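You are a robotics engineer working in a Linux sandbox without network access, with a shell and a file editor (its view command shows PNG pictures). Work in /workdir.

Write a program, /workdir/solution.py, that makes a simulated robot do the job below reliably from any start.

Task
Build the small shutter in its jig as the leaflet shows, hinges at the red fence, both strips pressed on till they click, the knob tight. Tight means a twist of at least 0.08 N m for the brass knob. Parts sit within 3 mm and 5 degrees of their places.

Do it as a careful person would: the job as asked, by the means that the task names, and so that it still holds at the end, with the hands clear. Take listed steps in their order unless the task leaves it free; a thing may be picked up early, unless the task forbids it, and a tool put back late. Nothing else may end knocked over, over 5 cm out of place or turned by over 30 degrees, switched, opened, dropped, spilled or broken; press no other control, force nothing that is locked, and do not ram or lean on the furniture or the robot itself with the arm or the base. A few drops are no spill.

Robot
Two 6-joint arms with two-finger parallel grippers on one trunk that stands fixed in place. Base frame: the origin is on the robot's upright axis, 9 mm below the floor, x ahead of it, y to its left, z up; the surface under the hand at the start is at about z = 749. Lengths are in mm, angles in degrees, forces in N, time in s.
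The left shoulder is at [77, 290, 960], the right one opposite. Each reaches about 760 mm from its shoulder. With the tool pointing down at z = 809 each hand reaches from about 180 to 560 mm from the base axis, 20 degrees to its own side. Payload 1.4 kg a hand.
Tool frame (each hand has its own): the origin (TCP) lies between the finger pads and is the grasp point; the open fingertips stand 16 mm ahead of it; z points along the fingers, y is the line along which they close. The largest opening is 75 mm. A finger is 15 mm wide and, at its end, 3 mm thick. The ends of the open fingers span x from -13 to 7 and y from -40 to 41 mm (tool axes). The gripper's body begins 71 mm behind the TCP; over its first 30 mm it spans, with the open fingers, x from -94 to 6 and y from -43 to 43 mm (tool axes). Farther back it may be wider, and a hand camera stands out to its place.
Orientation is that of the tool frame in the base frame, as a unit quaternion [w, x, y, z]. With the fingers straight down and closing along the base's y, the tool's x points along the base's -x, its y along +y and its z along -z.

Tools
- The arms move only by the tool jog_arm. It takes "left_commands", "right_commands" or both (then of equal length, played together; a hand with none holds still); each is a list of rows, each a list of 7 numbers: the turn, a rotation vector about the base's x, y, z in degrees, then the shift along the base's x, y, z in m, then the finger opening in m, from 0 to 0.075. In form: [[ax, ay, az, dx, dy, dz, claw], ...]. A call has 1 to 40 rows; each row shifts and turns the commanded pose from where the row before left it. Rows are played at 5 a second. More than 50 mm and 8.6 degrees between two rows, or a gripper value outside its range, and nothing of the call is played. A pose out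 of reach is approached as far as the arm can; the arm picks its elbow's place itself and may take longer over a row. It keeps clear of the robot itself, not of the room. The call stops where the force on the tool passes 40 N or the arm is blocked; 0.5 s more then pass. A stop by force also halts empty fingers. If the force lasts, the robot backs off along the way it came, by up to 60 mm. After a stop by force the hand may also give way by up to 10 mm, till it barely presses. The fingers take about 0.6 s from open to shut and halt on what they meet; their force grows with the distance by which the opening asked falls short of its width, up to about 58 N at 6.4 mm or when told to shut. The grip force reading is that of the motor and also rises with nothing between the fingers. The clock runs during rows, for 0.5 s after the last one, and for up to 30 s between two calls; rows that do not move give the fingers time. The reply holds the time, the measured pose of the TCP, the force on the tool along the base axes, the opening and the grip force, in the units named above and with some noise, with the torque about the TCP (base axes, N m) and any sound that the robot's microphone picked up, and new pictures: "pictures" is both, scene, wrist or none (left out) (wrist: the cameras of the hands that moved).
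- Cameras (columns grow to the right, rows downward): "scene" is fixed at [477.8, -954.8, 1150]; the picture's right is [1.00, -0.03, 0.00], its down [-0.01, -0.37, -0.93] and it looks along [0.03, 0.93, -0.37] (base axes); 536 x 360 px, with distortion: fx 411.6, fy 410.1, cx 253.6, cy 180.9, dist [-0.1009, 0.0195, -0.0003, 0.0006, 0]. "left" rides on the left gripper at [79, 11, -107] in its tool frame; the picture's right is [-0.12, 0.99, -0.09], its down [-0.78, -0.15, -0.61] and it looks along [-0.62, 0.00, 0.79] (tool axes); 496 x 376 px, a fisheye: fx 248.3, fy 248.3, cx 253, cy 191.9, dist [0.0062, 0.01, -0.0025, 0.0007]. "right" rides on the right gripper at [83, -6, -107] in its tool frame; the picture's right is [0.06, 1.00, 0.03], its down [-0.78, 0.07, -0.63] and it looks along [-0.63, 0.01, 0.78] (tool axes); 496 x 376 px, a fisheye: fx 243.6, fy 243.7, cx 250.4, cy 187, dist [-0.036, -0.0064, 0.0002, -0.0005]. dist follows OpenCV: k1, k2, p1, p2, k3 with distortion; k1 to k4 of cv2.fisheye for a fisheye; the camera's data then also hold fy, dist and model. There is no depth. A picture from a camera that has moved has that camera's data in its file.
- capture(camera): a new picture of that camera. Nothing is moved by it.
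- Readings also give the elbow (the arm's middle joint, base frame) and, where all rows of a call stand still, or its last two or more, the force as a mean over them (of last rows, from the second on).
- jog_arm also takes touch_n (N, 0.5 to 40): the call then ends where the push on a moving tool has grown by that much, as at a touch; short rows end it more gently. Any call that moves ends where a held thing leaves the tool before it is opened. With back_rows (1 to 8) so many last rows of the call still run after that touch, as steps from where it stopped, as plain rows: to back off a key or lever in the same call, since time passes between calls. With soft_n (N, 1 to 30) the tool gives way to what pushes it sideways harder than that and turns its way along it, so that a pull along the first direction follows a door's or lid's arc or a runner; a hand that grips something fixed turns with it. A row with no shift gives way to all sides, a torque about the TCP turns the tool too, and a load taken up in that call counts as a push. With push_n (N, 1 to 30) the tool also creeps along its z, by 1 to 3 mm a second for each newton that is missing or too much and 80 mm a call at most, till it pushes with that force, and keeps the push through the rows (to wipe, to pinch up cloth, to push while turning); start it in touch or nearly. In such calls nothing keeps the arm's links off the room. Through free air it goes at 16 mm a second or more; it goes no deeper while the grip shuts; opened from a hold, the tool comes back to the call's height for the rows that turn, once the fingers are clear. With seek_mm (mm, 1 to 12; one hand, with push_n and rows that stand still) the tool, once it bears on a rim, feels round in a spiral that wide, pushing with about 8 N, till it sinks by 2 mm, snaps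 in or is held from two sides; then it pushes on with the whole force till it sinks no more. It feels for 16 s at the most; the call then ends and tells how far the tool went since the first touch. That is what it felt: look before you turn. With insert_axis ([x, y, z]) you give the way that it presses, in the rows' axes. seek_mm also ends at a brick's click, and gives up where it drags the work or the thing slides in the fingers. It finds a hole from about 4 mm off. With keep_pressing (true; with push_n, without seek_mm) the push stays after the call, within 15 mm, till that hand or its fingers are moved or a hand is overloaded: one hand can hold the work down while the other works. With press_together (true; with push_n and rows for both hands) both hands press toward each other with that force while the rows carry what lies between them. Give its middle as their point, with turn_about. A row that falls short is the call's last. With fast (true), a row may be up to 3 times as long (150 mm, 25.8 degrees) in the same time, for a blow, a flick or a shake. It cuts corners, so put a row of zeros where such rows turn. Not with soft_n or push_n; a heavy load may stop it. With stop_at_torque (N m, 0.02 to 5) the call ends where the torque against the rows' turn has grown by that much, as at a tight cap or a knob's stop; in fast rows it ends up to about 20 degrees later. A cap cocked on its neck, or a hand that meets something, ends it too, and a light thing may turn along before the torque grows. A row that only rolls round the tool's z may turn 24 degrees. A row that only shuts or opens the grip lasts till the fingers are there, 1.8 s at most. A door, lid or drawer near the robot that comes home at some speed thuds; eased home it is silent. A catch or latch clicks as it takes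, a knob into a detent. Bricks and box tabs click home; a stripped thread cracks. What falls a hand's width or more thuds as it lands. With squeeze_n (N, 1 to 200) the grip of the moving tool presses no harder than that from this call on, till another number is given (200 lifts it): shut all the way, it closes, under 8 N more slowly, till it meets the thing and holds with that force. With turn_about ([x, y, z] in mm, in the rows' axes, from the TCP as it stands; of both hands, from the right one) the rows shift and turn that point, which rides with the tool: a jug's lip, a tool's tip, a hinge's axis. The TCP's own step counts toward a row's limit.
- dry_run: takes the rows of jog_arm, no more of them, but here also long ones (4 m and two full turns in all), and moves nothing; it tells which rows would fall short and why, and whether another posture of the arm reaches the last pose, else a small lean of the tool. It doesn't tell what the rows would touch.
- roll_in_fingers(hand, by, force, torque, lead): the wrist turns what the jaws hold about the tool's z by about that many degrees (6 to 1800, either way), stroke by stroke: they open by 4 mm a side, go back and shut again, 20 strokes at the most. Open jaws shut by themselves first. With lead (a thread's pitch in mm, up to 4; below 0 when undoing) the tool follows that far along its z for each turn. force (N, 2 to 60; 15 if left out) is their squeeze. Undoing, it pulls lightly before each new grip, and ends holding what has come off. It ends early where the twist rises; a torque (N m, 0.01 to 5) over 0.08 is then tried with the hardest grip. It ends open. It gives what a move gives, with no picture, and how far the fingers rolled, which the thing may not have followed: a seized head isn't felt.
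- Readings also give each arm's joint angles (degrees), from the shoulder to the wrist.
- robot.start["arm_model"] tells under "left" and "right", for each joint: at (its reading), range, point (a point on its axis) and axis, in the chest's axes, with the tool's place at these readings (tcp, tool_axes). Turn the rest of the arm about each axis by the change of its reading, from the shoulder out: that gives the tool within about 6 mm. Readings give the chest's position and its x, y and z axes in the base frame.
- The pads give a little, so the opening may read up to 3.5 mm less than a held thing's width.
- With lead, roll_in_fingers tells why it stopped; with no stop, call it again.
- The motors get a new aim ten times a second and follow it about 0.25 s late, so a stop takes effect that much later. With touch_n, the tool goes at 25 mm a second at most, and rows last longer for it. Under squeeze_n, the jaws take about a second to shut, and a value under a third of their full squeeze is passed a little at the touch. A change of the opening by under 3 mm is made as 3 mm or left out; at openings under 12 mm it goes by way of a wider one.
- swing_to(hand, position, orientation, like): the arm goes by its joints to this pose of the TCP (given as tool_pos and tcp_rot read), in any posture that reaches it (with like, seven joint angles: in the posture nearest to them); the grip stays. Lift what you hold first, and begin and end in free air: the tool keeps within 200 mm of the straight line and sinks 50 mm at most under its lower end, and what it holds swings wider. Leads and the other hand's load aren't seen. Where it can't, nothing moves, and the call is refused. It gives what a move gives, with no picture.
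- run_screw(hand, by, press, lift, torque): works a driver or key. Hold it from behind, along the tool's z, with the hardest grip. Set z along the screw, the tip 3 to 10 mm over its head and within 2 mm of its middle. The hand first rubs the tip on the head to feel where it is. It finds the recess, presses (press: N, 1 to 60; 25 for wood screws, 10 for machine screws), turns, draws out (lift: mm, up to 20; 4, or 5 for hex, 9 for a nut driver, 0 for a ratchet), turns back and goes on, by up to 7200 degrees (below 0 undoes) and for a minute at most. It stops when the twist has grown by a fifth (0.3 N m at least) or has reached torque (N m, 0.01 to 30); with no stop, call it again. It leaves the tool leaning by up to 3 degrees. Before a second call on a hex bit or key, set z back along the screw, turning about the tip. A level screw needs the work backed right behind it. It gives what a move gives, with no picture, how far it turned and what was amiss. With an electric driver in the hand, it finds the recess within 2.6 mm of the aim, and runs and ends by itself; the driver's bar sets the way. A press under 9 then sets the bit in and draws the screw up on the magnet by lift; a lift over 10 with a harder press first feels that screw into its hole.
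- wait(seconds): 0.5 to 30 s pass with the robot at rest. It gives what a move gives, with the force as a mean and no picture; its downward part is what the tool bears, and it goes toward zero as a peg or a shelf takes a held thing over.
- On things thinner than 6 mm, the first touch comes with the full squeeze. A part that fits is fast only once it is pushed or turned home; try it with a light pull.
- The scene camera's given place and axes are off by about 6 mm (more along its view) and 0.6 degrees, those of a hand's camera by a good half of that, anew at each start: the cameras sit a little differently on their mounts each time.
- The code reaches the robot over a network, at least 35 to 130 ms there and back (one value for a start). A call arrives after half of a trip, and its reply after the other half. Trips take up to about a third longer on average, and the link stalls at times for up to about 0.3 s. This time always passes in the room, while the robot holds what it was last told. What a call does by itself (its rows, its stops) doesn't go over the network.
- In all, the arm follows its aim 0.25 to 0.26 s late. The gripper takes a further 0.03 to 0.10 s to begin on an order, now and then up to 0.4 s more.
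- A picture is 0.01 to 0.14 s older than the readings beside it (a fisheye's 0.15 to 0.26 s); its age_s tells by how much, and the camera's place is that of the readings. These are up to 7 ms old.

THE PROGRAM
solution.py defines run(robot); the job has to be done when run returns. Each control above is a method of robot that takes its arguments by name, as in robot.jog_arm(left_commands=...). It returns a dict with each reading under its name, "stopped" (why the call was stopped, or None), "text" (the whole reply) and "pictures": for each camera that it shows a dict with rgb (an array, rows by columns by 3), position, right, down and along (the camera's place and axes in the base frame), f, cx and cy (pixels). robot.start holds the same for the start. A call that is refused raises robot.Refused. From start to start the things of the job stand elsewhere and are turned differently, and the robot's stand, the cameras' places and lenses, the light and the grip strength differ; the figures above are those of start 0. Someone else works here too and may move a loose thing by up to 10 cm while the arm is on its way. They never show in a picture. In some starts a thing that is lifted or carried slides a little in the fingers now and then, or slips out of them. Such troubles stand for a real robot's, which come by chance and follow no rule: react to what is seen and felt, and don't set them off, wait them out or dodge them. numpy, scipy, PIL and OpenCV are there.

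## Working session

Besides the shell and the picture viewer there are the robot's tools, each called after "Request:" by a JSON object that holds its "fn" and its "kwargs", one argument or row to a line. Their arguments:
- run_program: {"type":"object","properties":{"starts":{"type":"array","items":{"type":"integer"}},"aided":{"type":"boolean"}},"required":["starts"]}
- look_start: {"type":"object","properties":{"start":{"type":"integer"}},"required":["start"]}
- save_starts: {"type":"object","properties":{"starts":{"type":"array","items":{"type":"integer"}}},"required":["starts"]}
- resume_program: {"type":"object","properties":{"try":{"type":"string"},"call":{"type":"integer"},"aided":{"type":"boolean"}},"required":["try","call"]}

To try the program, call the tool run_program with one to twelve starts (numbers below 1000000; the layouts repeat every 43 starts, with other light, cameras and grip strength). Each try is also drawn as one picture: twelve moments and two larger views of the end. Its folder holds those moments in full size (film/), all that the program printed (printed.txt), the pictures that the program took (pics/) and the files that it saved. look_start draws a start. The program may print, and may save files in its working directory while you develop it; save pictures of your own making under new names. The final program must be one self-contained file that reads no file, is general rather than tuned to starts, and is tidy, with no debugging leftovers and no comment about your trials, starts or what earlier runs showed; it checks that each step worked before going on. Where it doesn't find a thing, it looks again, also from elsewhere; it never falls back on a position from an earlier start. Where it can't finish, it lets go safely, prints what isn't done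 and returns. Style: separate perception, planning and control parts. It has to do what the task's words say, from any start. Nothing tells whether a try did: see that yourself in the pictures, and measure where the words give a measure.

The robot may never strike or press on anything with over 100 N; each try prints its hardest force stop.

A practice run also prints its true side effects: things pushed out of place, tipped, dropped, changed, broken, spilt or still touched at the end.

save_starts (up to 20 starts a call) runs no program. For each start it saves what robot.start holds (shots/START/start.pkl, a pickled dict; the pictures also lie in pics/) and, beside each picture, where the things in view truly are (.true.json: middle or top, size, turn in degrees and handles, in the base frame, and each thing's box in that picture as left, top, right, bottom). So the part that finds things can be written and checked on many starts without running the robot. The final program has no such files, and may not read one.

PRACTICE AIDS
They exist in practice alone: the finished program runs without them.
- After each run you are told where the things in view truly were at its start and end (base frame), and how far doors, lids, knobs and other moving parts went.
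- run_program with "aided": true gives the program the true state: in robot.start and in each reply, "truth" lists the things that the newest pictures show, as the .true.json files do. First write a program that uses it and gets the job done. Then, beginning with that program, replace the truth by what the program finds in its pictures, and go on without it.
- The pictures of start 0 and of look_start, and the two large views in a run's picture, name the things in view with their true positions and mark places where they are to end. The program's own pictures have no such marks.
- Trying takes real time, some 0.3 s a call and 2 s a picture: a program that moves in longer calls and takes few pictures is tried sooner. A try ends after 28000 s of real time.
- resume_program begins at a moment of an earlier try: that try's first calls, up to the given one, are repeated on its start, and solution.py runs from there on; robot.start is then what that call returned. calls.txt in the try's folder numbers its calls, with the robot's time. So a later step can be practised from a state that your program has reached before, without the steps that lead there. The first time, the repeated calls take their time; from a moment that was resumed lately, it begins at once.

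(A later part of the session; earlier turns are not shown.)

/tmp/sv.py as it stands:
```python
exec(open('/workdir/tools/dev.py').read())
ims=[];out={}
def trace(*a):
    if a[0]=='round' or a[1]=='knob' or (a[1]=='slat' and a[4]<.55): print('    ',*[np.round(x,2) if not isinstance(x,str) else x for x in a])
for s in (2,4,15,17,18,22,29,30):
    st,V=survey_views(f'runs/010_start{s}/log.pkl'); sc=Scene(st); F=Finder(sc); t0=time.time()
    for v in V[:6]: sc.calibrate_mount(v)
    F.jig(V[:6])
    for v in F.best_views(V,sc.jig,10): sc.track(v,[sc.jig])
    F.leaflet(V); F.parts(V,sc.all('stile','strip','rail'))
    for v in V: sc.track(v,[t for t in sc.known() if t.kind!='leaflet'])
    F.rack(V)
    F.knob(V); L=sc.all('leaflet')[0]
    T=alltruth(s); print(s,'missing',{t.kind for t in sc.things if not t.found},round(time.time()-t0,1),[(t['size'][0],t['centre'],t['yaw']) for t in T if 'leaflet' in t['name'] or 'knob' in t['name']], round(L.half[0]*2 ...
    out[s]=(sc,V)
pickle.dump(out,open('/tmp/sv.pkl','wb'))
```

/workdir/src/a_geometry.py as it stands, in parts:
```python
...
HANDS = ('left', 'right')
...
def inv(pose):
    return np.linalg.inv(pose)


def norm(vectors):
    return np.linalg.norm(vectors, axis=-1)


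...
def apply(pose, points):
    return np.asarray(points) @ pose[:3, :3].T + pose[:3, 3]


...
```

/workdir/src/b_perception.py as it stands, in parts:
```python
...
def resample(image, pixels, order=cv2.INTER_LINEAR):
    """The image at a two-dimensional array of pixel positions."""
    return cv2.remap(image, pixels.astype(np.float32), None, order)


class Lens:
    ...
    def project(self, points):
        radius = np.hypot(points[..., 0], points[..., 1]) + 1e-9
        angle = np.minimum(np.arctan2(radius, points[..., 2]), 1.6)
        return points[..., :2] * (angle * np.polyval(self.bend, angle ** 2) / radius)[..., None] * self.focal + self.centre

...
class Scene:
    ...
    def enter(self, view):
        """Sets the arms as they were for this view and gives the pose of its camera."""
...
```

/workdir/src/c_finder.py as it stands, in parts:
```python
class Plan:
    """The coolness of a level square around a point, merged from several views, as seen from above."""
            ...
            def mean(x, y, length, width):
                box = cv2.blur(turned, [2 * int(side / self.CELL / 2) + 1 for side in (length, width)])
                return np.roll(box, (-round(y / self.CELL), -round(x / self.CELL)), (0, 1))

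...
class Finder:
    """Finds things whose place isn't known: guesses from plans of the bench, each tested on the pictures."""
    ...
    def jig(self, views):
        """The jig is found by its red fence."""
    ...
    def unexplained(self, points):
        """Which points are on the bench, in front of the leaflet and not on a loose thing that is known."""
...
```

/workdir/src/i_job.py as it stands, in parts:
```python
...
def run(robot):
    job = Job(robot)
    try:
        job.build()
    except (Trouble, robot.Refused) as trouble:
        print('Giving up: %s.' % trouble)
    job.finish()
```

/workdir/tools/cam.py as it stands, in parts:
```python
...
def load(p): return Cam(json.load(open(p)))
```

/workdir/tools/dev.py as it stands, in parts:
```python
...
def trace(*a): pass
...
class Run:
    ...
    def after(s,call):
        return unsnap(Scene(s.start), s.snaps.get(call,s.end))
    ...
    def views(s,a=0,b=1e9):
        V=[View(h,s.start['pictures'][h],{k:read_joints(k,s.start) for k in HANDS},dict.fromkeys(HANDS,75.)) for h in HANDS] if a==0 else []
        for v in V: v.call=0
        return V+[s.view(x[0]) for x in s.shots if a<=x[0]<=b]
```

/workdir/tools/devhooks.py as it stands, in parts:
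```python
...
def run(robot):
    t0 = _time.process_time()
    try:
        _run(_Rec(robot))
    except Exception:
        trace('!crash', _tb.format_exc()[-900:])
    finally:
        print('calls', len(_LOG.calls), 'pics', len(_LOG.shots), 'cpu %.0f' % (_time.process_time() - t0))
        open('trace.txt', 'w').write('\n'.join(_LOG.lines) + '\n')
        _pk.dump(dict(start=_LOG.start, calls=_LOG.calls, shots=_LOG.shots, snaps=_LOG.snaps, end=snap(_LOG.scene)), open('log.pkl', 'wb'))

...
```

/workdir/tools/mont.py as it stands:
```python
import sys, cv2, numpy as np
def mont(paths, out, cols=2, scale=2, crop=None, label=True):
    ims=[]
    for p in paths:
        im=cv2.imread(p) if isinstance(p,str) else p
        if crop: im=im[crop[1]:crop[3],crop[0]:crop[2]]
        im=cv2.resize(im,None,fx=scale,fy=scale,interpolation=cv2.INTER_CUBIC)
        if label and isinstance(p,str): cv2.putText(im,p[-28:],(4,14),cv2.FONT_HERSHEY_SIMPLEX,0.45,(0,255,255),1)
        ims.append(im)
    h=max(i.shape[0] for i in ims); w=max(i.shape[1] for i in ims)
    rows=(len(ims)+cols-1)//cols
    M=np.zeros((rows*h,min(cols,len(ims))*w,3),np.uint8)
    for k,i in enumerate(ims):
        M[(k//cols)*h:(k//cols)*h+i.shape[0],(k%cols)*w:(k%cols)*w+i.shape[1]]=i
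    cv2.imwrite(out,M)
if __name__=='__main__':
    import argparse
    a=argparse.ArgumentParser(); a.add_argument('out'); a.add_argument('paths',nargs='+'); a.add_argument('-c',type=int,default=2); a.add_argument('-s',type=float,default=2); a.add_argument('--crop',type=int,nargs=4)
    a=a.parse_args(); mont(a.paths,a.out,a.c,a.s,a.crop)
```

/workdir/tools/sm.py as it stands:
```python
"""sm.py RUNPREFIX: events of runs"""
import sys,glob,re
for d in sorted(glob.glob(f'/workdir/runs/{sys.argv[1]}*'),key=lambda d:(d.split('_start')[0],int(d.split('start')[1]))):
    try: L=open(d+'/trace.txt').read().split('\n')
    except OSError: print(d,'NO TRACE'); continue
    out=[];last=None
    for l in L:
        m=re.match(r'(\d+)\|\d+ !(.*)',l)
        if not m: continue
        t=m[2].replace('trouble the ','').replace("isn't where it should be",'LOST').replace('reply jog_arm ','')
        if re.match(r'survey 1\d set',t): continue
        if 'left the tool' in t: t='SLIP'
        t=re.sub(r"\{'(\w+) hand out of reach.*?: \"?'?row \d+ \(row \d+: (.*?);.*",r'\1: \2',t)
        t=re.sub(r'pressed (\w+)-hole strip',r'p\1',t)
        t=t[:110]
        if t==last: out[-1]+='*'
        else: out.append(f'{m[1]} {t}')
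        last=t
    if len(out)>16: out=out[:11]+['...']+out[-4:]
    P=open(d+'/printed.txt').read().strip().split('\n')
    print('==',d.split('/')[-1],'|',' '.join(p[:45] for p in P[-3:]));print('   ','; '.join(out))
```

Request:
{"fn": "run_program", "kwargs": {
  "starts": [8,9,10,11,12,13,14,15],
  "aided": true
}}

```text
start 8: the program ran to its end; ended at 120 s after 60 calls; force stops 0; side effects: none; picture: runs/028_start8/film.png
truly, at the start (base frame, mm): hinged stile middle [542.0, -234.0, 753.0], turned 10.0 degrees; studded stile middle [550.0, -297.0, 758.0], turned 13.0 degrees; cross rail middle [340.0, 496.0, 742.0], turned -60.0 degrees; cross rail middle [667.0, 388.0, 742.0], turned -66.0 degrees; louver slat middle [297.0, 399.0, 755.0], turned -77.0 degrees; louver slat middle [304.0, 369.0, 755.0], turned -77.0 degrees; louver slat middle [311.0, 339.0, 755.0], turned -77.0 degrees; louver slat middle [312.0, 308.0, 755.0], turned -77.0 degrees; louver slat middle [325.0, 280.0, 755.0], turned -77.0 degrees; louver slat middle [332.0, 251.0, 755.0], turned -77.0 degrees; louver slat middle [338.0, 221.0, 755.0], turned -77.0 degrees; louver slat middle [345.0, 192.0, 755.0], turned -77.0 degrees; two-hole strip middle [613.0, -361.0, 751.0], turned -162.0 degrees; three-hole strip middle [632.0, -416.0, 751.0], turned -158.0 degrees; brass knob middle [586.0, 80.0, 748.0], turned -3.0 degrees; slat rack middle [321.0, 295.0, 743.0], turned -77.0 degrees
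truly, at the end (base frame, mm): hinged stile middle [542.0, -234.0, 753.0], turned 10.0 degrees; studded stile middle [550.0, -297.0, 758.0], turned 13.0 degrees; cross rail middle [340.0, 496.0, 742.0], turned -60.0 degrees; cross rail middle [667.0, 388.0, 742.0], turned -66.0 degrees; louver slat middle [297.0, 399.0, 755.0], turned -77.0 degrees; louver slat middle [304.0, 369.0, 755.0], turned -77.0 degrees; louver slat middle [311.0, 339.0, 755.0], turned -77.0 degrees; louver slat middle [312.0, 308.0, 755.0], turned -77.0 degrees; louver slat middle [325.0, 280.0, 755.0], turned -77.0 degrees; louver slat middle [332.0, 251.0, 755.0], turned -77.0 degrees; louver slat middle [338.0, 221.0, 755.0], turned -77.0 degrees; louver slat middle [345.0, 192.0, 755.0], turned -77.0 degrees; two-hole strip middle [613.0, -361.0, 751.0], turned -162.0 degrees; three-hole strip middle [632.0, -416.0, 751.0], turned -158.0 degrees; brass knob middle [586.0, 80.0, 748.0], turned -3.0 degrees; slat rack middle [321.0, 295.0, 743.0], turned -77.0 degrees
60|120 !crash Traceback (most recent call last):
  File "solution.py", line 2407, in run
    _run(_Rec(robot))
    ~~~~^^^^^^^^^^^^^
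  File "solution.py", line 2361, in run
    job.build()
    ~~~~~~~~~^^
  File "solution.py", line 2282, in build
    self.attempt(self.advance, step)
    ~~~~~~~~~~~~^^^^^^^^^^^^^^^^^^^^
  File "solution.py", line 2288, in attempt
    action(*arguments)
    ~~~~~~^^^^^^^^^^^^
  File "solution.py", line 2318, in advance
    return self.survey.search(missing[0])
           ~~~~~~~~~~~~~~~~~~^^^^^^^^^^^^
  File "solution.py", line 1950, in search
    raise RuntimeError('lost')
RuntimeError: lost

calls 60 pics 30 cpu 27

start 9: the program ran to its end; ended at 507 s after 238 calls; force stops 0; side effects: none; picture: runs/028_start9/film.png
truly, at the start (base frame, mm): hinged stile middle [404.0, -416.0, 758.0], turned 177.0 degrees; studded stile middle [357.0, -349.0, 763.0], turned -178.0 degrees; cross rail middle [503.0, 80.0, 747.0], turned 176.0 degrees; cross rail middle [543.0, 316.0, 747.0], turned 106.0 degrees; louver slat middle [266.0, 314.0, 760.0], turned -78.0 degrees; louver slat middle [272.0, 284.0, 760.0], turned -78.0 degrees; louver slat middle [278.0, 254.0, 760.0], turned -78.0 degrees; louver slat middle [284.0, 225.0, 760.0], turned -78.0 degrees; louver slat middle [290.0, 195.0, 760.0], turned -78.0 degrees; louver slat middle [297.0, 165.0, 760.0], turned -78.0 degrees; louver slat middle [303.0, 136.0, 760.0], turned -78.0 degrees; louver slat middle [309.0, 106.0, 760.0], turned -78.0 degrees; two-hole strip middle [391.0, -509.0, 757.0], turned 0.0 degrees; three-hole strip middle [401.0, -570.0, 757.0], turned 3.0 degrees; brass knob middle [583.0, -311.0, 753.0], turned 29.0 degrees; slat rack middle [287.0, 210.0, 748.0], turned -78.0 degrees
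truly, at the end (base frame, mm): hinged stile middle [456.0, -100.0, 768.0], turned -89.0 degrees; studded stile middle [289.0, -104.0, 772.0], turned -89.0 degrees; cross rail middle [374.0, -242.0, 771.0], turned 92.0 degrees; cross rail middle [367.0, 37.0, 771.0], turned 91.0 degrees; louver slat middle [266.0, 313.0, 760.0], turned -78.0 degrees; louver slat middle [272.0, 283.0, 760.0], turned -78.0 degrees; louver slat middle [278.0, 253.0, 760.0], turned -78.0 degrees; louver slat middle [284.0, 224.0, 760.0], turned -78.0 degrees; louver slat middle [290.0, 194.0, 760.0], turned -78.0 degrees; louver slat middle [372.0, -145.0, 765.0], turned -89.0 degrees; louver slat middle [372.0, -173.0, 765.0], turned -89.0 degrees; louver slat middle [374.0, -201.0, 765.0], turned -89.0 degrees; two-hole strip middle [391.0, -509.0, 757.0], turned 0.0 degrees; three-hole strip middle [401.0, -570.0, 757.0], turned 3.0 degrees; brass knob middle [583.0, -311.0, 753.0], turned 29.0 degrees; slat rack middle [287.0, 209.0, 748.0], turned -78.0 degrees
238|507 !crash Traceback (most recent call last):
  File "solution.py", line 2407, in run
    _run(_Rec(robot))
    ~~~~^^^^^^^^^^^^^
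  File "solution.py", line 2361, in run
    job.build()
    ~~~~~~~~~^^
  File "solution.py", line 2282, in build
    self.attempt(self.advance, step)
    ~~~~~~~~~~~~^^^^^^^^^^^^^^^^^^^^
  File "solution.py", line 2288, in attempt
    action(*arguments)
    ~~~~~~^^^^^^^^^^^^
  File "solution.py", line 2318, in advance
    return self.survey.search(missing[0])
           ~~~~~~~~~~~~~~~~~~^^^^^^^^^^^^
  File "solution.py", line 1950, in search
    raise RuntimeError('lost')
RuntimeError: lost

calls 238 pics 91 cpu 56

start 10: the program ran to its end; ended at 1461 s after 688 calls; force stops 0; side effects: none; picture: runs/028_start10/film.png
truly, at the start (base frame, mm): hinged stile middle [388.0, -274.0, 766.0], turned -8.0 degrees; studded stile middle [437.0, -384.0, 771.0], turned -4.0 degrees; cross rail middle [593.0, 209.0, 756.0], turned -22.0 degrees; cross rail middle [669.0, 217.0, 756.0], turned 154.0 degrees; louver slat middle [456.0, 347.0, 768.0], turned -92.0 degrees; louver slat middle [455.0, 317.0, 768.0], turned -92.0 degrees; louver slat middle [454.0, 286.0, 768.0], turned -92.0 degrees; louver slat middle [453.0, 256.0, 768.0], turned -92.0 degrees; louver slat middle [451.0, 225.0, 768.0], turned -92.0 degrees; louver slat middle [450.0, 195.0, 768.0], turned -92.0 degrees; louver slat middle [449.0, 164.0, 768.0], turned -92.0 degrees; louver slat middle [448.0, 133.0, 768.0], turned -92.0 degrees; two-hole strip middle [286.0, -520.0, 766.0], turned -3.0 degrees; three-hole strip middle [298.0, -462.0, 766.0], turned -8.0 degrees; brass knob middle [560.0, -60.0, 762.0], turned 106.0 degrees; slat rack middle [452.0, 240.0, 757.0], turned -92.0 degrees
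truly, at the end (base frame, mm): hinged stile middle [495.0, -102.0, 776.0], turned -105.0 degrees; studded stile middle [332.0, -59.0, 781.0], turned -105.0 degrees; cross rail middle [449.0, 57.0, 780.0], turned 75.0 degrees; cross rail middle [377.0, -216.0, 780.0], turned 75.0 degrees; louver slat middle [409.0, -94.0, 774.0], turned -105.0 degrees; louver slat middle [415.0, -66.0, 774.0], turned -105.0 degrees; louver slat middle [424.0, -38.0, 774.0], turned -105.0 degrees; louver slat middle [431.0, -11.0, 774.0], turned -105.0 degrees; louver slat middle [438.0, 17.0, 774.0], turned -105.0 degrees; louver slat middle [387.0, -176.0, 774.0], turned -105.0 degrees; louver slat middle [401.0, -121.0, 774.0], turned -105.0 degrees; louver slat middle [394.0, -149.0, 774.0], turned -105.0 degrees; two-hole strip middle [492.0, -101.0, 791.0], turned 75.0 degrees; three-hole strip middle [332.0, -59.0, 791.0], turned 75.0 degrees; brass knob middle [332.0, -59.0, 808.0], turned -48.0 degrees; strip rest middle [294.0, -492.0, 755.0], turned -98.0 degrees
The shutter is built.
calls 688 pics 206 cpu 75

start 11: the program ran to its end; ended at 1331 s after 652 calls; force stops 0; side effects: none; picture: runs/028_start11/film.png
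truly, at the start (base frame, mm): hinged stile middle [536.0, -129.0, 761.0], turned 14.0 degrees; studded stile middle [519.0, -225.0, 766.0], turned 16.0 degrees; cross rail middle [532.0, 392.0, 751.0], turned 5.0 degrees; cross rail middle [686.0, 478.0, 751.0], turned 79.0 degrees; louver slat middle [403.0, 465.0, 763.0], turned -86.0 degrees; louver slat middle [405.0, 435.0, 763.0], turned -86.0 degrees; louver slat middle [407.0, 405.0, 763.0], turned -86.0 degrees; louver slat middle [409.0, 376.0, 763.0], turned -86.0 degrees; louver slat middle [411.0, 346.0, 763.0], turned -86.0 degrees; louver slat middle [413.0, 316.0, 763.0], turned -86.0 degrees; louver slat middle [425.0, 287.0, 763.0], turned -87.0 degrees; louver slat middle [425.0, 258.0, 763.0], turned -86.0 degrees; two-hole strip middle [646.0, -308.0, 759.0], turned -166.0 degrees; three-hole strip middle [666.0, -367.0, 759.0], turned -171.0 degrees; brass knob middle [708.0, 44.0, 756.0], turned 170.0 degrees; slat rack middle [410.0, 361.0, 751.0], turned -86.0 degrees
truly, at the end (base frame, mm): hinged stile middle [560.0, 81.0, 770.0], turned -82.0 degrees; studded stile middle [397.0, 57.0, 775.0], turned -81.0 degrees; cross rail middle [456.0, 204.0, 774.0], turned -82.0 degrees; cross rail middle [497.0, -67.0, 774.0], turned 98.0 degrees; louver slat middle [491.0, -27.0, 768.0], turned -81.0 degrees; louver slat middle [486.0, 0.0, 768.0], turned -81.0 degrees; louver slat middle [482.0, 28.0, 768.0], turned -81.0 degrees; louver slat middle [461.0, 165.0, 768.0], turned -81.0 degrees; louver slat middle [466.0, 138.0, 768.0], turned -81.0 degrees; louver slat middle [470.0, 110.0, 768.0], turned -81.0 degrees; louver slat middle [474.0, 83.0, 768.0], turned -81.0 degrees;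 louver slat middle [478.0, 55.0, 768.0], turned -81.0 degrees; two-hole strip middle [557.0, 81.0, 786.0], turned -82.0 degrees; three-hole strip middle [397.0, 57.0, 785.0], turned -82.0 degrees; brass knob middle [708.0, 44.0, 756.0], turned 170.0 degrees; shutter leaflet middle [819.0, 180.0, 873.0], turned -84.0 degrees
652|1331 !crash Traceback (most recent call last):
  File "solution.py", line 2407, in run
    _run(_Rec(robot))
    ~~~~^^^^^^^^^^^^^
  File "solution.py", line 2361, in run
    job.build()
    ~~~~~~~~~^^
  File "solution.py", line 2282, in build
    self.attempt(self.advance, step)
    ~~~~~~~~~~~~^^^^^^^^^^^^^^^^^^^^
  File "solution.py", line 2288, in attempt
    action(*arguments)
    ~~~~~~^^^^^^^^^^^^
  File "solution.py", line 2318, in advance
    return self.survey.search(missing[0])
           ~~~~~~~~~~~~~~~~~~^^^^^^^^^^^^
  File "solution.py", line 1950, in search
    raise RuntimeError('lost')
RuntimeError: lost

calls 652 pics 232 cpu 67

start 12: the program ran to its end; ended at 826 s after 356 calls; force stops 0; side effects: none; picture: runs/028_start12/film.png
truly, at the start (base frame, mm): hinged stile middle [530.0, -294.0, 766.0], turned 19.0 degrees; studded stile middle [542.0, -199.0, 771.0], turned 13.0 degrees; cross rail middle [519.0, 281.0, 755.0], turned 10.0 degrees; cross rail middle [605.0, 244.0, 755.0], turned 6.0 degrees; louver slat middle [380.0, 456.0, 768.0], turned -80.0 degrees; louver slat middle [385.0, 425.0, 768.0], turned -80.0 degrees; louver slat middle [390.0, 395.0, 768.0], turned -80.0 degrees; louver slat middle [395.0, 365.0, 768.0], turned -80.0 degrees; louver slat middle [401.0, 335.0, 768.0], turned -80.0 degrees; louver slat middle [406.0, 305.0, 768.0], turned -80.0 degrees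; louver slat middle [411.0, 276.0, 768.0], turned -80.0 degrees; louver slat middle [416.0, 247.0, 762.0], turned -80.0 degrees; two-hole strip middle [683.0, -416.0, 764.0], turned -155.0 degrees; three-hole strip middle [663.0, -362.0, 764.0], turned -153.0 degrees; brass knob middle [672.0, 66.0, 761.0], turned -75.0 degrees; slat rack middle [390.0, 381.0, 756.0], turned -80.0 degrees
truly, at the end (base frame, mm): hinged stile middle [547.0, -226.0, 766.0], turned -9.0 degrees; studded stile middle [404.0, -17.0, 781.0], turned -81.0 degrees; cross rail middle [519.0, 281.0, 755.0], turned 10.0 degrees; cross rail middle [605.0, 244.0, 755.0], turned 6.0 degrees; louver slat middle [380.0, 456.0, 768.0], turned -80.0 degrees; louver slat middle [385.0, 425.0, 768.0], turned -80.0 degrees; louver slat middle [390.0, 395.0, 768.0], turned -80.0 degrees; louver slat middle [395.0, 365.0, 768.0], turned -80.0 degrees; louver slat middle [401.0, 335.0, 768.0], turned -80.0 degrees; louver slat middle [406.0, 305.0, 768.0], turned -80.0 degrees; louver slat middle [411.0, 276.0, 768.0], turned -80.0 degrees; louver slat middle [416.0, 247.0, 762.0], turned -80.0 degrees; two-hole strip middle [683.0, -416.0, 764.0], turned -155.0 degrees; three-hole strip middle [663.0, -362.0, 764.0], turned -153.0 degrees; brass knob middle [545.0, 389.0, 761.0], turned 24.0 degrees
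truly, parts that move: left front window handle turns from 0 (shut) to 90 (open) degrees: 0 at the start, 0 to 0 on the way, 0 at the end
Giving up: too many tries at one step.
Not done: hinged stile, right cross rail, left cross rail, slat 1 from the right, slat 2 from the right, slat 3 from the right, slat 4 from the right, slat 5 from the right, slat 6 from the right, slat 7 from the right, slat 8 from the right, two-hole strip, three-hole strip, knob.
calls 356 pics 107 cpu 85

start 13: the program ran to its end; ended at 49 s after 22 calls; force stops 0; side effects: none; picture: runs/028_start13/film.png
truly, at the start (base frame, mm): hinged stile middle [551.0, -40.0, 766.0], turned 15.0 degrees; studded stile middle [616.0, -142.0, 771.0], turned 12.0 degrees; cross rail middle [502.0, 461.0, 756.0], turned -152.0 degrees; cross rail middle [613.0, 526.0, 756.0], turned -9.0 degrees; louver slat middle [308.0, 596.0, 768.0], turned -71.0 degrees; louver slat middle [312.0, 565.0, 768.0], turned -71.0 degrees; louver slat middle [322.0, 537.0, 768.0], turned -71.0 degrees; louver slat middle [332.0, 508.0, 768.0], turned -71.0 degrees; louver slat middle [342.0, 480.0, 768.0], turned -71.0 degrees; louver slat middle [357.0, 454.0, 768.0], turned -71.0 degrees; louver slat middle [362.0, 423.0, 768.0], turned -71.0 degrees; louver slat middle [372.0, 394.0, 768.0], turned -71.0 degrees; two-hole strip middle [729.0, -273.0, 765.0], turned -180.0 degrees; three-hole strip middle [719.0, -208.0, 765.0], turned -176.0 degrees; brass knob middle [663.0, 41.0, 761.0], turned -22.0 degrees; slat rack middle [337.0, 494.0, 756.0], turned -71.0 degrees
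truly, at the end (base frame, mm): hinged stile middle [551.0, -40.0, 766.0], turned 15.0 degrees; studded stile middle [616.0, -142.0, 771.0], turned 12.0 degrees; cross rail middle [502.0, 461.0, 756.0], turned -152.0 degrees; cross rail middle [613.0, 526.0, 756.0], turned -9.0 degrees; louver slat middle [308.0, 596.0, 768.0], turned -71.0 degrees; louver slat middle [312.0, 565.0, 768.0], turned -71.0 degrees; louver slat middle [322.0, 537.0, 768.0], turned -71.0 degrees; louver slat middle [332.0, 508.0, 768.0], turned -71.0 degrees; louver slat middle [342.0, 480.0, 768.0], turned -71.0 degrees; louver slat middle [357.0, 454.0, 768.0], turned -71.0 degrees; louver slat middle [362.0, 423.0, 768.0], turned -71.0 degrees; louver slat middle [372.0, 394.0, 768.0], turned -71.0 degrees; two-hole strip middle [729.0, -273.0, 765.0], turned -180.0 degrees; three-hole strip middle [719.0, -208.0, 765.0], turned -176.0 degrees; brass knob middle [663.0, 41.0, 761.0], turned -22.0 degrees; slat rack middle [337.0, 494.0, 756.0], turned -71.0 degrees
Giving up: the jig and the leaflet weren't found.
Not done: hinged stile, studded stile, right cross rail, left cross rail, slat 1 from the right, slat 2 from the right, slat 3 from the right, slat 4 from the right, slat 5 from the right, slat 6 from the right, slat 7 from the right, slat 8 from the right, two-hole strip, three-hole strip, knob.
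calls 22 pics 10 cpu 21

start 14: the program ran to its end; ended at 410 s after 186 calls; force stops 0; side effects: none; picture: runs/028_start14/film.png
truly, at the start (base frame, mm): hinged stile middle [599.0, -163.0, 761.0], turned 1.0 degrees; studded stile middle [578.0, -282.0, 766.0], turned 4.0 degrees; cross rail middle [493.0, 333.0, 751.0], turned 22.0 degrees; cross rail middle [620.0, 424.0, 751.0], turned -36.0 degrees; louver slat middle [324.0, 421.0, 763.0], turned -70.0 degrees; louver slat middle [334.0, 393.0, 763.0], turned -70.0 degrees; louver slat middle [344.0, 366.0, 763.0], turned -70.0 degrees; louver slat middle [354.0, 338.0, 763.0], turned -70.0 degrees; louver slat middle [364.0, 310.0, 763.0], turned -70.0 degrees; louver slat middle [374.0, 283.0, 763.0], turned -70.0 degrees; louver slat middle [383.0, 255.0, 763.0], turned -70.0 degrees; louver slat middle [393.0, 227.0, 763.0], turned -70.0 degrees; two-hole strip middle [613.0, -430.0, 760.0], turned 3.0 degrees; three-hole strip middle [600.0, -367.0, 760.0], turned -2.0 degrees; brass knob middle [681.0, 48.0, 756.0], turned 104.0 degrees; slat rack middle [359.0, 324.0, 751.0], turned -70.0 degrees
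truly, at the end (base frame, mm): hinged stile middle [574.0, 67.0, 770.0], turned -78.0 degrees; studded stile middle [416.0, 34.0, 775.0], turned -78.0 degrees; cross rail middle [493.0, 333.0, 751.0], turned 22.0 degrees; cross rail middle [620.0, 424.0, 751.0], turned -36.0 degrees; louver slat middle [324.0, 421.0, 763.0], turned -70.0 degrees; louver slat middle [334.0, 393.0, 763.0], turned -70.0 degrees; louver slat middle [344.0, 366.0, 763.0], turned -70.0 degrees; louver slat middle [354.0, 338.0, 763.0], turned -70.0 degrees; louver slat middle [364.0, 310.0, 763.0], turned -70.0 degrees; louver slat middle [374.0, 283.0, 763.0], turned -70.0 degrees; louver slat middle [383.0, 255.0, 763.0], turned -70.0 degrees; louver slat middle [393.0, 227.0, 763.0], turned -70.0 degrees; two-hole strip middle [613.0, -430.0, 760.0], turned 3.0 degrees; three-hole strip middle [600.0, -367.0, 760.0], turned -2.0 degrees; brass knob middle [518.0, 422.0, 756.0], turned -152.0 degrees; slat rack middle [359.0, 324.0, 751.0], turned -70.0 degrees
186|410 !crash Traceback (most recent call last):
  File "solution.py", line 2407, in run
    _run(_Rec(robot))
    ~~~~^^^^^^^^^^^^^
  File "solution.py", line 2361, in run
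    job.build()
    ~~~~~~~~~^^
  File "solution.py", line 2282, in build
    self.attempt(self.advance, step)
    ~~~~~~~~~~~~^^^^^^^^^^^^^^^^^^^^
  File "solution.py", line 2288, in attempt
    action(*arguments)
    ~~~~~~^^^^^^^^^^^^
  File "solution.py", line 2318, in advance
    return self.survey.search(missing[0])
           ~~~~~~~~~~~~~~~~~~^^^^^^^^^^^^
  File "solution.py", line 1950, in search
    raise RuntimeError('lost')
RuntimeError: lost

calls 186 pics 69 cpu 52

start 15: the program ran to its end; ended at 836 s after 359 calls; force stops 0; side effects: none; picture: runs/028_start15/film.png
truly, at the start (base frame, mm): hinged stile middle [463.0, -417.0, 755.0], turned 4.0 degrees; studded stile middle [491.0, -357.0, 760.0], turned 2.0 degrees; cross rail middle [633.0, 169.0, 745.0], turned 0.0 degrees; cross rail middle [744.0, 183.0, 745.0], turned -178.0 degrees; louver slat middle [467.0, 311.0, 757.0], turned -75.0 degrees; louver slat middle [475.0, 283.0, 757.0], turned -75.0 degrees; louver slat middle [483.0, 254.0, 757.0], turned -75.0 degrees; louver slat middle [491.0, 225.0, 757.0], turned -75.0 degrees; louver slat middle [498.0, 196.0, 757.0], turned -75.0 degrees; louver slat middle [506.0, 167.0, 757.0], turned -75.0 degrees; louver slat middle [514.0, 138.0, 757.0], turned -75.0 degrees; louver slat middle [522.0, 110.0, 757.0], turned -75.0 degrees; two-hole strip middle [510.0, -603.0, 754.0], turned 34.0 degrees; three-hole strip middle [486.0, -547.0, 754.0], turned 35.0 degrees; brass knob middle [608.0, -264.0, 750.0], turned 141.0 degrees; slat rack middle [495.0, 210.0, 745.0], turned -75.0 degrees
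truly, at the end (base frame, mm): hinged stile middle [584.0, -142.0, 764.0], turned -99.0 degrees; studded stile middle [421.0, -116.0, 769.0], turned -99.0 degrees; cross rail middle [522.0, 7.0, 768.0], turned -99.0 degrees; cross rail middle [723.0, 209.0, 745.0], turned -174.0 degrees; louver slat middle [467.0, 311.0, 757.0], turned -75.0 degrees; louver slat middle [475.0, 283.0, 757.0], turned -75.0 degrees; louver slat middle [483.0, 254.0, 757.0], turned -75.0 degrees; louver slat middle [491.0, 225.0, 757.0], turned -75.0 degrees; louver slat middle [492.0, 193.0, 756.0], turned -75.0 degrees; louver slat middle [506.0, 167.0, 757.0], turned -75.0 degrees; louver slat middle [514.0, 138.0, 757.0], turned -75.0 degrees; louver slat middle [522.0, 110.0, 757.0], turned -75.0 degrees; two-hole strip middle [510.0, -603.0, 754.0], turned 34.0 degrees; three-hole strip middle [486.0, -547.0, 754.0], turned 35.0 degrees; brass knob middle [381.0, -493.0, 750.0], turned 55.0 degrees; strip rest middle [497.0, -570.0, 744.0], turned -61.0 degrees
Giving up: too many tries at one step.
Not done: right cross rail, slat 1 from the right, slat 2 from the right, slat 3 from the right, slat 4 from the right, slat 5 from the right, slat 6 from the right, slat 7 from the right, slat 8 from the right, two-hole strip, three-hole strip, knob.
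calls 359 pics 125 cpu 83
```

```bash
cd /workdir; python3 tools/sm.py 028
```

```text
== 028_start8 | RuntimeError: lost  calls 60 pics 30 cpu 27
    28 survey 16 {'knob'}; 40 survey 22 {'knob'}; 52 survey 28 {'knob'}; 60 search knob False [  0.     0.   736.25]; 60 crash Traceback (most recent call last):
== 028_start9 | RuntimeError: lost  calls 238 pics 91 cpu 56
    193 right: the arm would meet the robot's body; 193 right arm met something; 229 right: the arm would meet the robot's body; 229 short 17.30; 229 slat LOST; 238 search slat False [298.39 188.49 759.6 ]; 238 crash Traceback (most recent call last):
== 028_start10 | The shutter is built. calls 688 pics 206 cpu 75
    172 dragged [-75.77  86.1   -0.  ] [-78.29  86.24  -2.16] [1.7, -1.2, 4.3]; 175 cross rail LOST; 183 search cross rail True [623.4  264.85 756.08]; 276 slat 2 from the right didn't go in; 492 {'heard': 'snap'}; 493 pthree 14 True; 524 {'heard': 'snap'}; 525 ptwo 14 True; 684 tightened left 31 0.03 60 [0.01 0.05 0.01 0.05 0.14 0.21 0.24 0.25] 0.02
== 028_start11 | RuntimeError: lost  calls 652 pics 232 cpu 67
    130 SLIP; 130 left arm was stopped on its way; 139 search cross rail True [522.73 354.73 753.89]; 460 three-hole strip didn't go in*****; 606 {'heard': 'snap'}; 607 pthree 14 True; 644 two-hole strip LOST; 652 search two-hole strip False [551.36  68.49 787.92]; 652 crash Traceback (most recent call last):
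== 028_start12 | Giving up: too many tries at one step. Not done: hinged stile, right cross rail, lef calls 356 pics 107 cpu 85
    127 gap 36.80 31.51; 127 hinged stile LOST; 137 search hinged stile True [ 544.81 -241.26  763.81]; 145 gap 36.80 31.50; 145 hinged stile LOST; 155 search hinged stile True [ 544.83 -240.98  763.75]; 166 gap 36.80 31.50; 166 hinged stile LOST; 176 search hinged stile True [ 545.26 -237.55  763.74]; 188 gap 36.80 31.50; 188 hinged stile LOST; ...; 337 search hinged stile True [ 546.21 -234.21  763.76]; 346 short 18.24; 346 hinged stile LOST; 354 search hinged stile True [ 546.66 -233.39  763.75]
== 028_start13 | Giving up: the jig and the leaflet weren't fo Not done: hinged stile, studded stile, right  calls 22 pics 10 cpu 21
    
== 028_start14 | RuntimeError: lost  calls 186 pics 69 cpu 52
    28 survey 16 {'cross rail'}; 40 survey 22 {'cross rail'}; 52 survey 28 {'cross rail'}; 58 knob LOST; 66 search knob True [673.65  60.17 759.58]; 186 search cross rail False [  0.     0.   746.37]; 186 crash Traceback (most recent call last):
== 028_start15 | Giving up: too many tries at one step. Not done: right cross rail, slat 1 from the r calls 359 pics 125 cpu 83
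    130 dragged [-40.96 164.84  -0.  ] [-40.92 167.67   0.1 ] [-0.6, -1.3, 3.6]; 160 left cross rail didn't go in; 186 dragged [-79.86 100.14  -0.  ] [-87.11  94.56 -13.55] [1.2, -2.0, 1.5]; 189 cross rail LOST; 198 search cross rail True [747.3  162.68 746.79]; 205 dragged [-79.74 100.24  -0.  ] [-87.33  95.45 -13.57] [1.7, -2.2, 1.6]; 208 cross rail LOST; 217 search cross rail True [746.58 163.17 746.74]; 224 dragged [-74.51 135.5   -0.  ] [-82.25 135.52 -16.08] [1.3, -1.4, 1.0]; 227 cross rail LOST; 236 search cross rail True [745.42 165.67 746.8 ]; ...; 339 dragged [-94.45 118.93  -0.  ] [-102.04  114.33  -12.99] [0.6, -2.2, 1.7]; 342 cross rail LOST; 350 search cross rail True [727.85 191.07 746.9 ]; 357 dragged [-94.31 119.04  -0.  ] [-101.56  114.34  -12.71] [2.7, -1.8, 1.3]
```

```bash
cd /workdir && sed -i "s/trace('!crash', _tb.format_exc()\[-900:\])/trace('!crash', ' '.join(_tb.format_exc().strip().split('\\\\n')[-1:])[:200]); open('crash.txt','w').write(_tb.format_exc())/" tools/devhooks.py && grep -n crash tools/devhooks.py; (T=1 python3 tools/sv.py 028_start8 | grep -E 'round|^start|guess knob' | awk '/round/{print; n=0} /guess/{if(n++<2)print} /^start/{print}' | head -12) & (T=1 python3 tools/sv.py 028_start14 | grep -E 'rail|^start' | head -20 ); wait
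cat > /tmp/a.py <<'E'
exec(open('/workdir/tools/dev.py').read())
R=Run('028_start13'); V=R.views()
mont([v.picture['rgb'][...,::-1] for v in V[2:8]],'/workdir/view/o.png',3,1)
E
rm -f view/o.png; python3 /tmp/a.py; cat runs/028_start13/trace.txt | cut -c1-150
```

```text
13:    if str(a[0]).startswith('!!') or a[0] == '!crash': print(s)
45:        trace('!crash', ' '.join(_tb.format_exc().strip().split('\n')[-1:])[:200]); open('crash.txt','w').write(_tb.format_exc())
round [259.32 172.44 745.78] 0.11423334
round [254.74 181.37 746.25] 0.101277
round [254.79 183.8  746.27] 0.09577181
start8 28 22s err 0.8/1.7 dz 1.5 scale -0.001+-0.001 hin 84 stu 88 cro 90 two 94 thr 92 sla 78 jig 84 [] ['knob']
guess cross rail [482.97 343.25 753.56] [239.   180.83 139.   108.06] 0.76 118.79
guess cross rail [597.27 152.63 753.62] [135.   111.73 118.     1.  ] 0.45 -1.12
guess cross rail [ 723.   -339.44  753.54] [119.    12.41   8.     1.3 ] 0.11 -43.44
guess cross rail [627.9   19.19 753.67] [129.    77.48 128.     4.95] 0.32 -33.22
guess cross rail [548.   110.56 753.54] [159.     6.51 100.     4.85] 0.04 -105.19
guess cross rail [ 655.5  -336.94  753.54] [115.     3.36  25.     1.99] 0.04 -57.65
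guess cross rail [660.5   25.56 753.54] [209.    17.45 107.    10.26] 0.09 -114.49
guess cross rail [597.   152.72 753.89] [135.   107.38 119.     1.  ] 0.43 -5.92
guess cross rail [547.31 110.53 753.75] [159.     7.14 100.     3.4 ] 0.04 -106.01
guess cross rail [ 724.81 -336.97  753.75] [116.    13.53   9.     1.17] 0.12 -41.55
guess cross rail [625.19  28.55 753.85] [108.    52.92 122.     1.7 ] 0.24 -48.88
guess cross rail [659.81  25.53 753.75] [208.    19.44 104.    11.05] 0.10 -109.92
guess cross rail [ 662.31 -336.97  753.75] [117.     6.73  17.     2.58] 0.07 -51.00
guess cross rail [664.81 168.03 753.75] [209.     8.7   66.     1.55] 0.04 -113.50
!survey 16 {'cross rail'}
guess cross rail [593.48 161.19 754.1 ] [129.   82.7 107.    0. ] 0.35 -23.50
guess cross rail [614.09  45.48 754.05] [ 76.     0.35 106.     8.76] 0.05 -72.79
guess cross rail [546.59 110.48 754.05] [159.    23.46 100.     2.43] 0.10 -90.66
guess cross rail [ 724.09 -337.02  754.05] [101.     6.8    7.     1.11] 0.07 -40.69
guess cross rail [248.65 323.38 754.07] [146.    72.25  64.     2.55] 0.36 -19.70
8|10 guess jig [686.53 227.51 740.  ] [241.    35.37  67.    14.11] 0.16 -89.12
8|10 guess jig [494.47 165.33 757.06] [409.   344.98  55.    43.02] 0.84 179.19
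8|10 refit [752, 759, 754, 763, 765, 752]
12|18 guess jig [686.53 227.51 740.  ] [241.    32.21  67.    15.41] 0.15 -90.98
12|18 guess jig [494.42 165.42 757.  ] [409.   344.89  55.    42.89] 0.84 178.98
12|18 refit [886, 878, 887, 889, 870, 888]
16|27 guess jig [686.53 227.51 740.  ] [241.    33.21  67.    14.18] 0.15 -91.21
16|27 guess jig [494.54 165.25 757.2 ] [410.   347.01  55.    43.24] 0.84 181.00
16|27 refit [1076, 1089, 1093, 1082, 1078, 1078]
20|37 guess jig [699.58 190.04 730.05] [131.   104.    21.    10.41] 0.75 46.01
20|37 guess jig [502.93 146.97 750.17] [373.   316.52  33.    26.68] 0.85 160.49
20|37 refit [1324, 1325, 1324, 1338, 1334, 1340]
```

View /workdir/view/o.png

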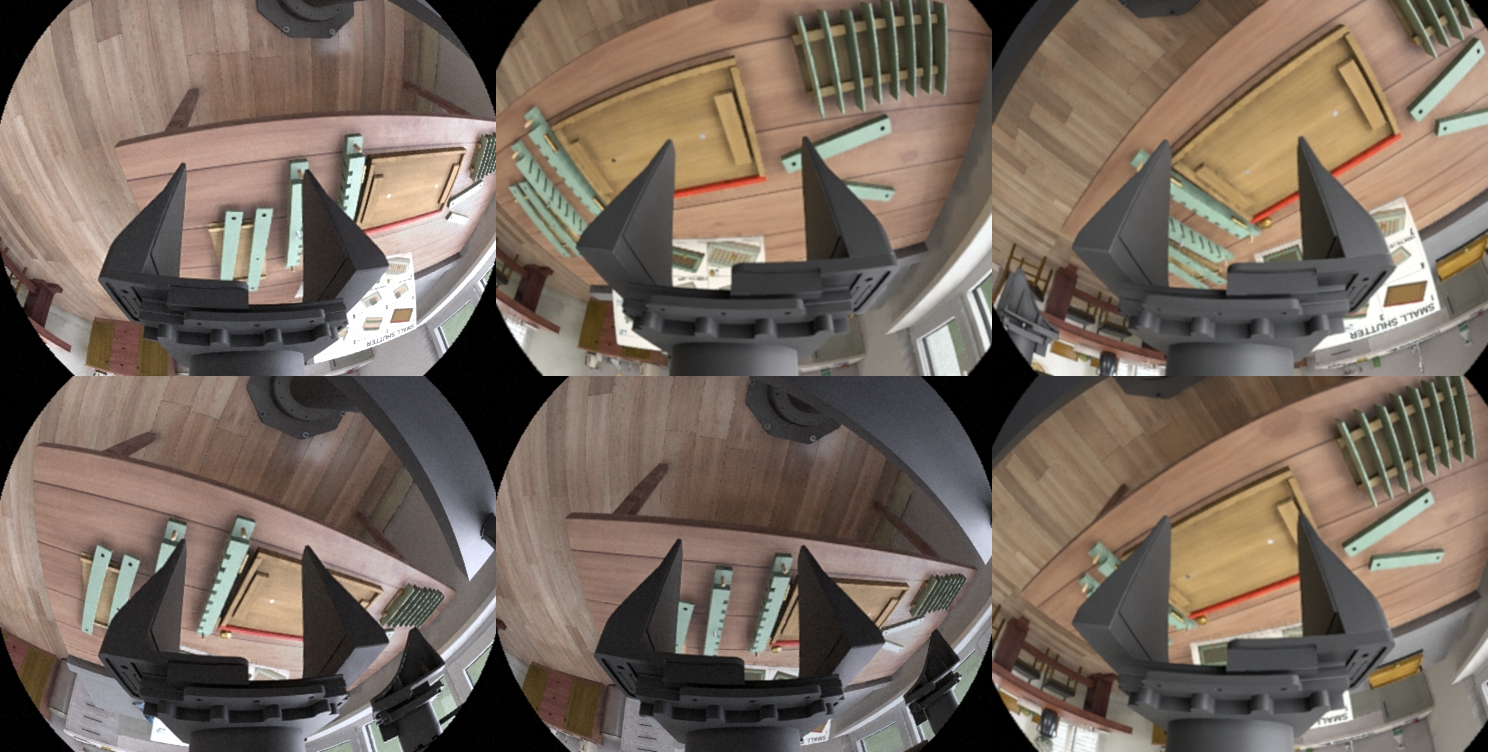

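```bash
cd /workdir && cat > tools/pl.py <<'E'
"""pl.py run[:a:b] ...: top-down colour plan with known things"""
exec(open('/workdir/tools/dev.py').read())
ims=[]
for arg in sys.argv[1:]:
    name,*ab=arg.split(':'); R=Run(name)
    last=int(ab[1]) if ab else max(int(l.split('|')[0]) for l in open(R.dir+'/trace.txt') if '!survey' in l)
    V=R.views(int(ab[0]) if ab else 0,last); sc=R.after(last); reach=int(ab[4]) if len(ab)>4 else 620
    mid=[float(x) for x in ab[2:4]] if len(ab)>2 else apply(sc.jig.pose,[0,80,0])
    P=[Plan(sc,V,mid,reach,10,lambda v:np.log(v.picture['rgb'][...,c].astype(np.float32)+12)) for c in (2,1,0)]
    im=np.exp(np.dstack([p.coolness for p in P])); im=np.uint8((im/np.percentile(im,98)*255).clip(0,255))
    cv2.drawContours(im,cv2.findContours(np.uint8(Finder(sc).unexplained(P[0].points)),cv2.RETR_LIST,cv2.CHAIN_APPROX_SIMPLE)[0],-1,(255,0,255),1)
    if len(ab)<3: im=im[:,100:400]
    ims.append(np.ascontiguousarray(im.transpose(1,0,2)[::-1,::-1]))
mont(ims,'/workdir/view/o.png',int(os.environ.get('C',2)),float(os.environ.get('K',1.5)))
E
rm -f view/o.png; python3 tools/pl.py 028_start8 028_start14
python3 - <<'E'
import json,glob,numpy as np
for s in range(43):
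    T={}
    for f in glob.glob(f'/workdir/shots/{s}/pics/*.true.json'):
        d=json.load(open(f))
        for t in (d if isinstance(d,list) else d.get('things',[])): T[t['name']]=t
    j=[v for k,v in T.items() if 'jig' in k]; l=[v for k,v in T.items() if 'leaflet' in k]
    if j and l:
        j,l=j[0],l[0]; a=np.radians(j['yaw']); d=np.subtract(l['centre'],j['centre'])[:2]
        print(s,np.round([d@[np.cos(a),np.sin(a)],d@[-np.sin(a),np.cos(a)],l['yaw']-j['yaw']]).astype(int),end='; ')
E
```

```text
(no output)
```

View /workdir/view/o.png

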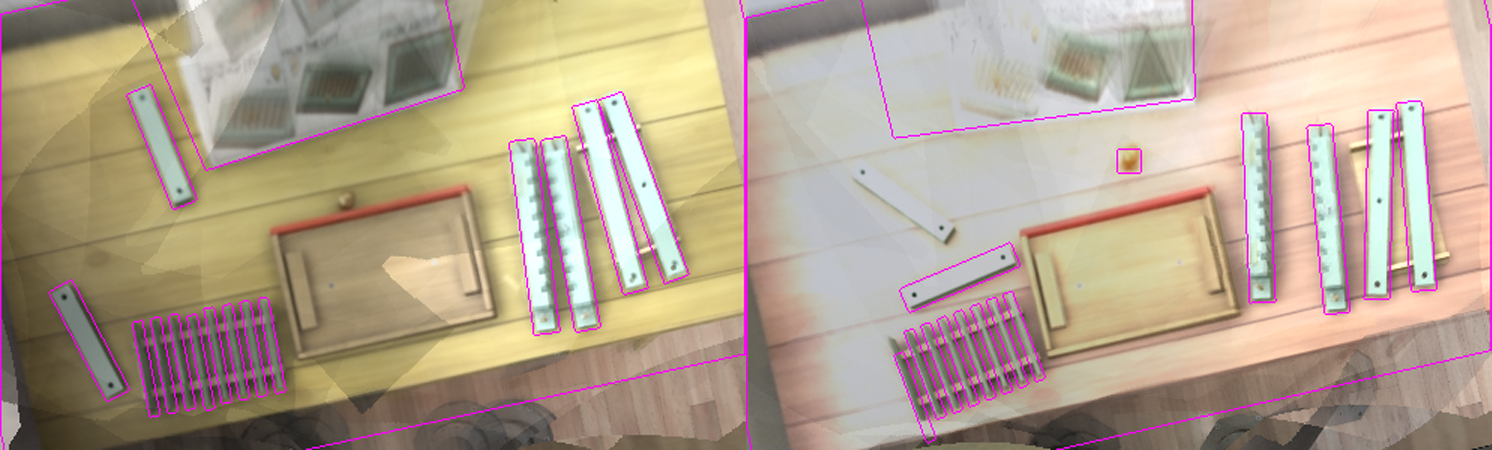

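```bash
cd /workdir && cat > tools/crop.py <<'E'
"""crop.py run:x:y:z:radius[:a:b] ... : crops round a base point from the 6 best views"""
exec(open('/workdir/tools/dev.py').read())
ims=[]; N=int(os.environ.get('N',6))
for arg in sys.argv[1:]:
    name,*a=arg.split(':'); R=Run(name); p=np.array(a[:3],float); r=float(a[3])
    last=int(a[5]) if len(a)>4 else max(int(l.split('|')[0]) for l in open(R.dir+'/trace.txt') if '!survey' in l)
    V=R.views(int(a[4]) if len(a)>4 else 0,last); sc=R.after(last); C=[]
    for v in V:
        l=apply(inv(sc.enter(v)),p); px=sc.lenses[v.hand].project(l)
        if resample(v.clear,px[None,None],cv2.INTER_NEAREST)[0,0]: C.append((norm(l),px,v))
    C=sorted(C,key=lambda c:c[0])[:N]
    for d,px,v in C:
        k=110/(r/d*245); im=cv2.warpAffine(np.ascontiguousarray(v.picture['rgb'][...,::-1]),np.array([[k,0,110-k*px[0]],[0,k,110-k*px[1]]]),(220,220),flags=cv2.INTER_CUBIC)
        cv2.putText(im,'%d %s %d'%(v.call,v.hand[0],d),(3,14),0,.45,(255,0,255)); ims.append(im)
    ims+=[np.zeros((220,220,3),np.uint8)]*(N-len(C))
mont(ims,'/workdir/view/o.png',N,1)
E
rm -f view/o.png; python3 tools/crop.py 028_start8:586:84:750:50 028_start14:610:435:755:150 028_start14:680:60:757:50
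```

```text
(no output)
```

View /workdir/view/o.png

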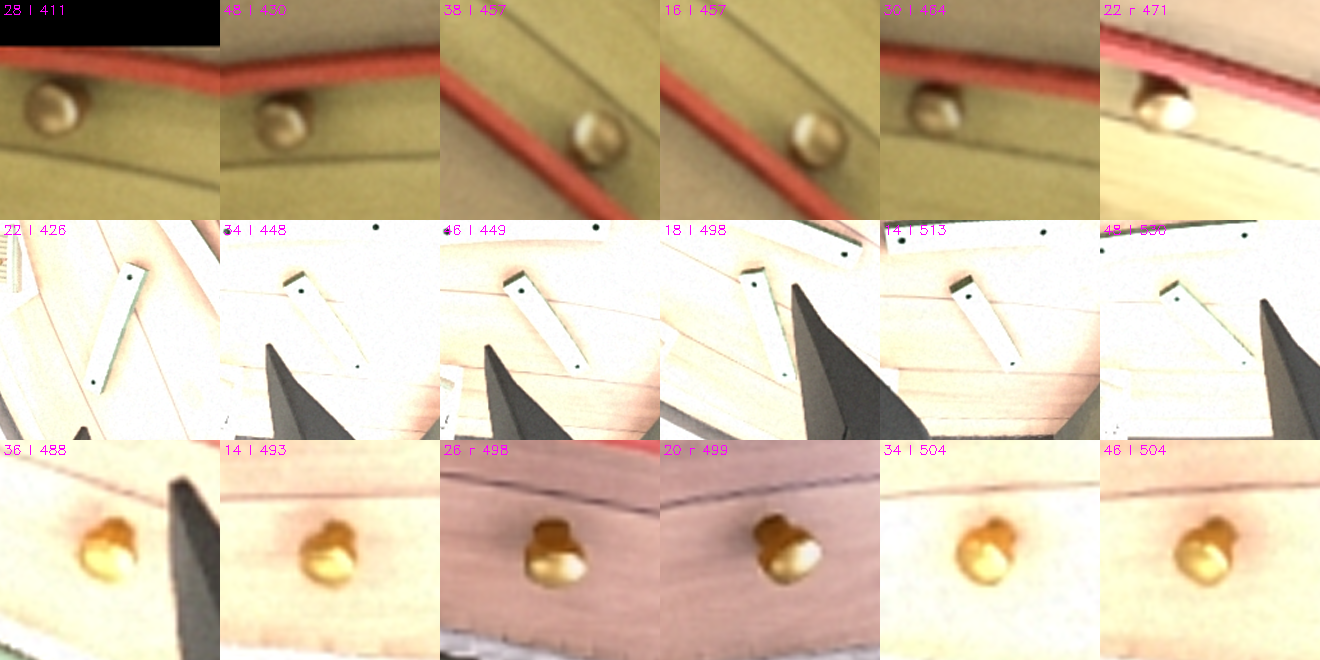

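```bash
cd /workdir && cat > /tmp/a.py <<'E'
exec(open('/workdir/tools/dev.py').read())
R=Run('028_start14'); V=[v for v in R.views() if v.hand=='left']
ims=[]
for v in V[::max(1,len(V)//12)][:12]:
    im=np.ascontiguousarray(v.picture['rgb'][...,::-1]); cv2.putText(im,str(v.call),(3,25),0,1,(255,0,255),2); ims.append(im)
mont(ims,'/workdir/view/o.png',4,.7)
print([(v.call,round(v.picture['rgb'].mean())) for v in V])
for d in sorted(glob.glob('runs/02[68]_*')):
    o=[]
    for h in HANDS:
        F=sorted(glob.glob(d+f'/pics/*{h}.png'))[::4]; o.append(np.percentile([(cv2.imread(f).min(2)>240).mean()*100 for f in F],[50,90]).round().astype(int))
    print(d[14:],*o,end='; ')
E
rm -f view/o.png; python3 /tmp/a.py
```

```text
[(0, 178), (4, 178), (6, 172), (10, 193), (12, 182), (14, 176), (18, 185), (22, 186), (30, 184), (32, 180), (34, 200), (36, 182), (38, 188), (42, 185), (44, 184), (46, 186), (48, 193), (55, 193), (58, 182), (60, 187), (62, 178), (64, 183), (66, 178), (68, 193), (70, 186), (77, 188), (102, 179), (104, 169), (113, 176), (117, 175), (120, 183), (123, 180), (128, 173), (149, 175), (151, 180), (160, 195), (166, 189), (169, 195), (173, 184), (178, 187), (184, 169)]
0 [0 1] [0 1]; 1 [2 5] [2 5]; 2 [0 0] [1 3]; 3 [0 0] [0 2]; 4 [1 2] [0 1]; 5 [0 1] [1 3]; 6 [0 1] [0 1]; 7 [4 7] [2 4]; 10 [0 0] [0 2]; 11 [1 3] [0 3]; 12 [1 3] [2 5]; 13 [0 0] [0 0]; 14 [23 28] [1 3]; 15 [1 4] [0 1]; 8 [0 0] [5 9]; 9 [0 0] [0 1]; 
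```

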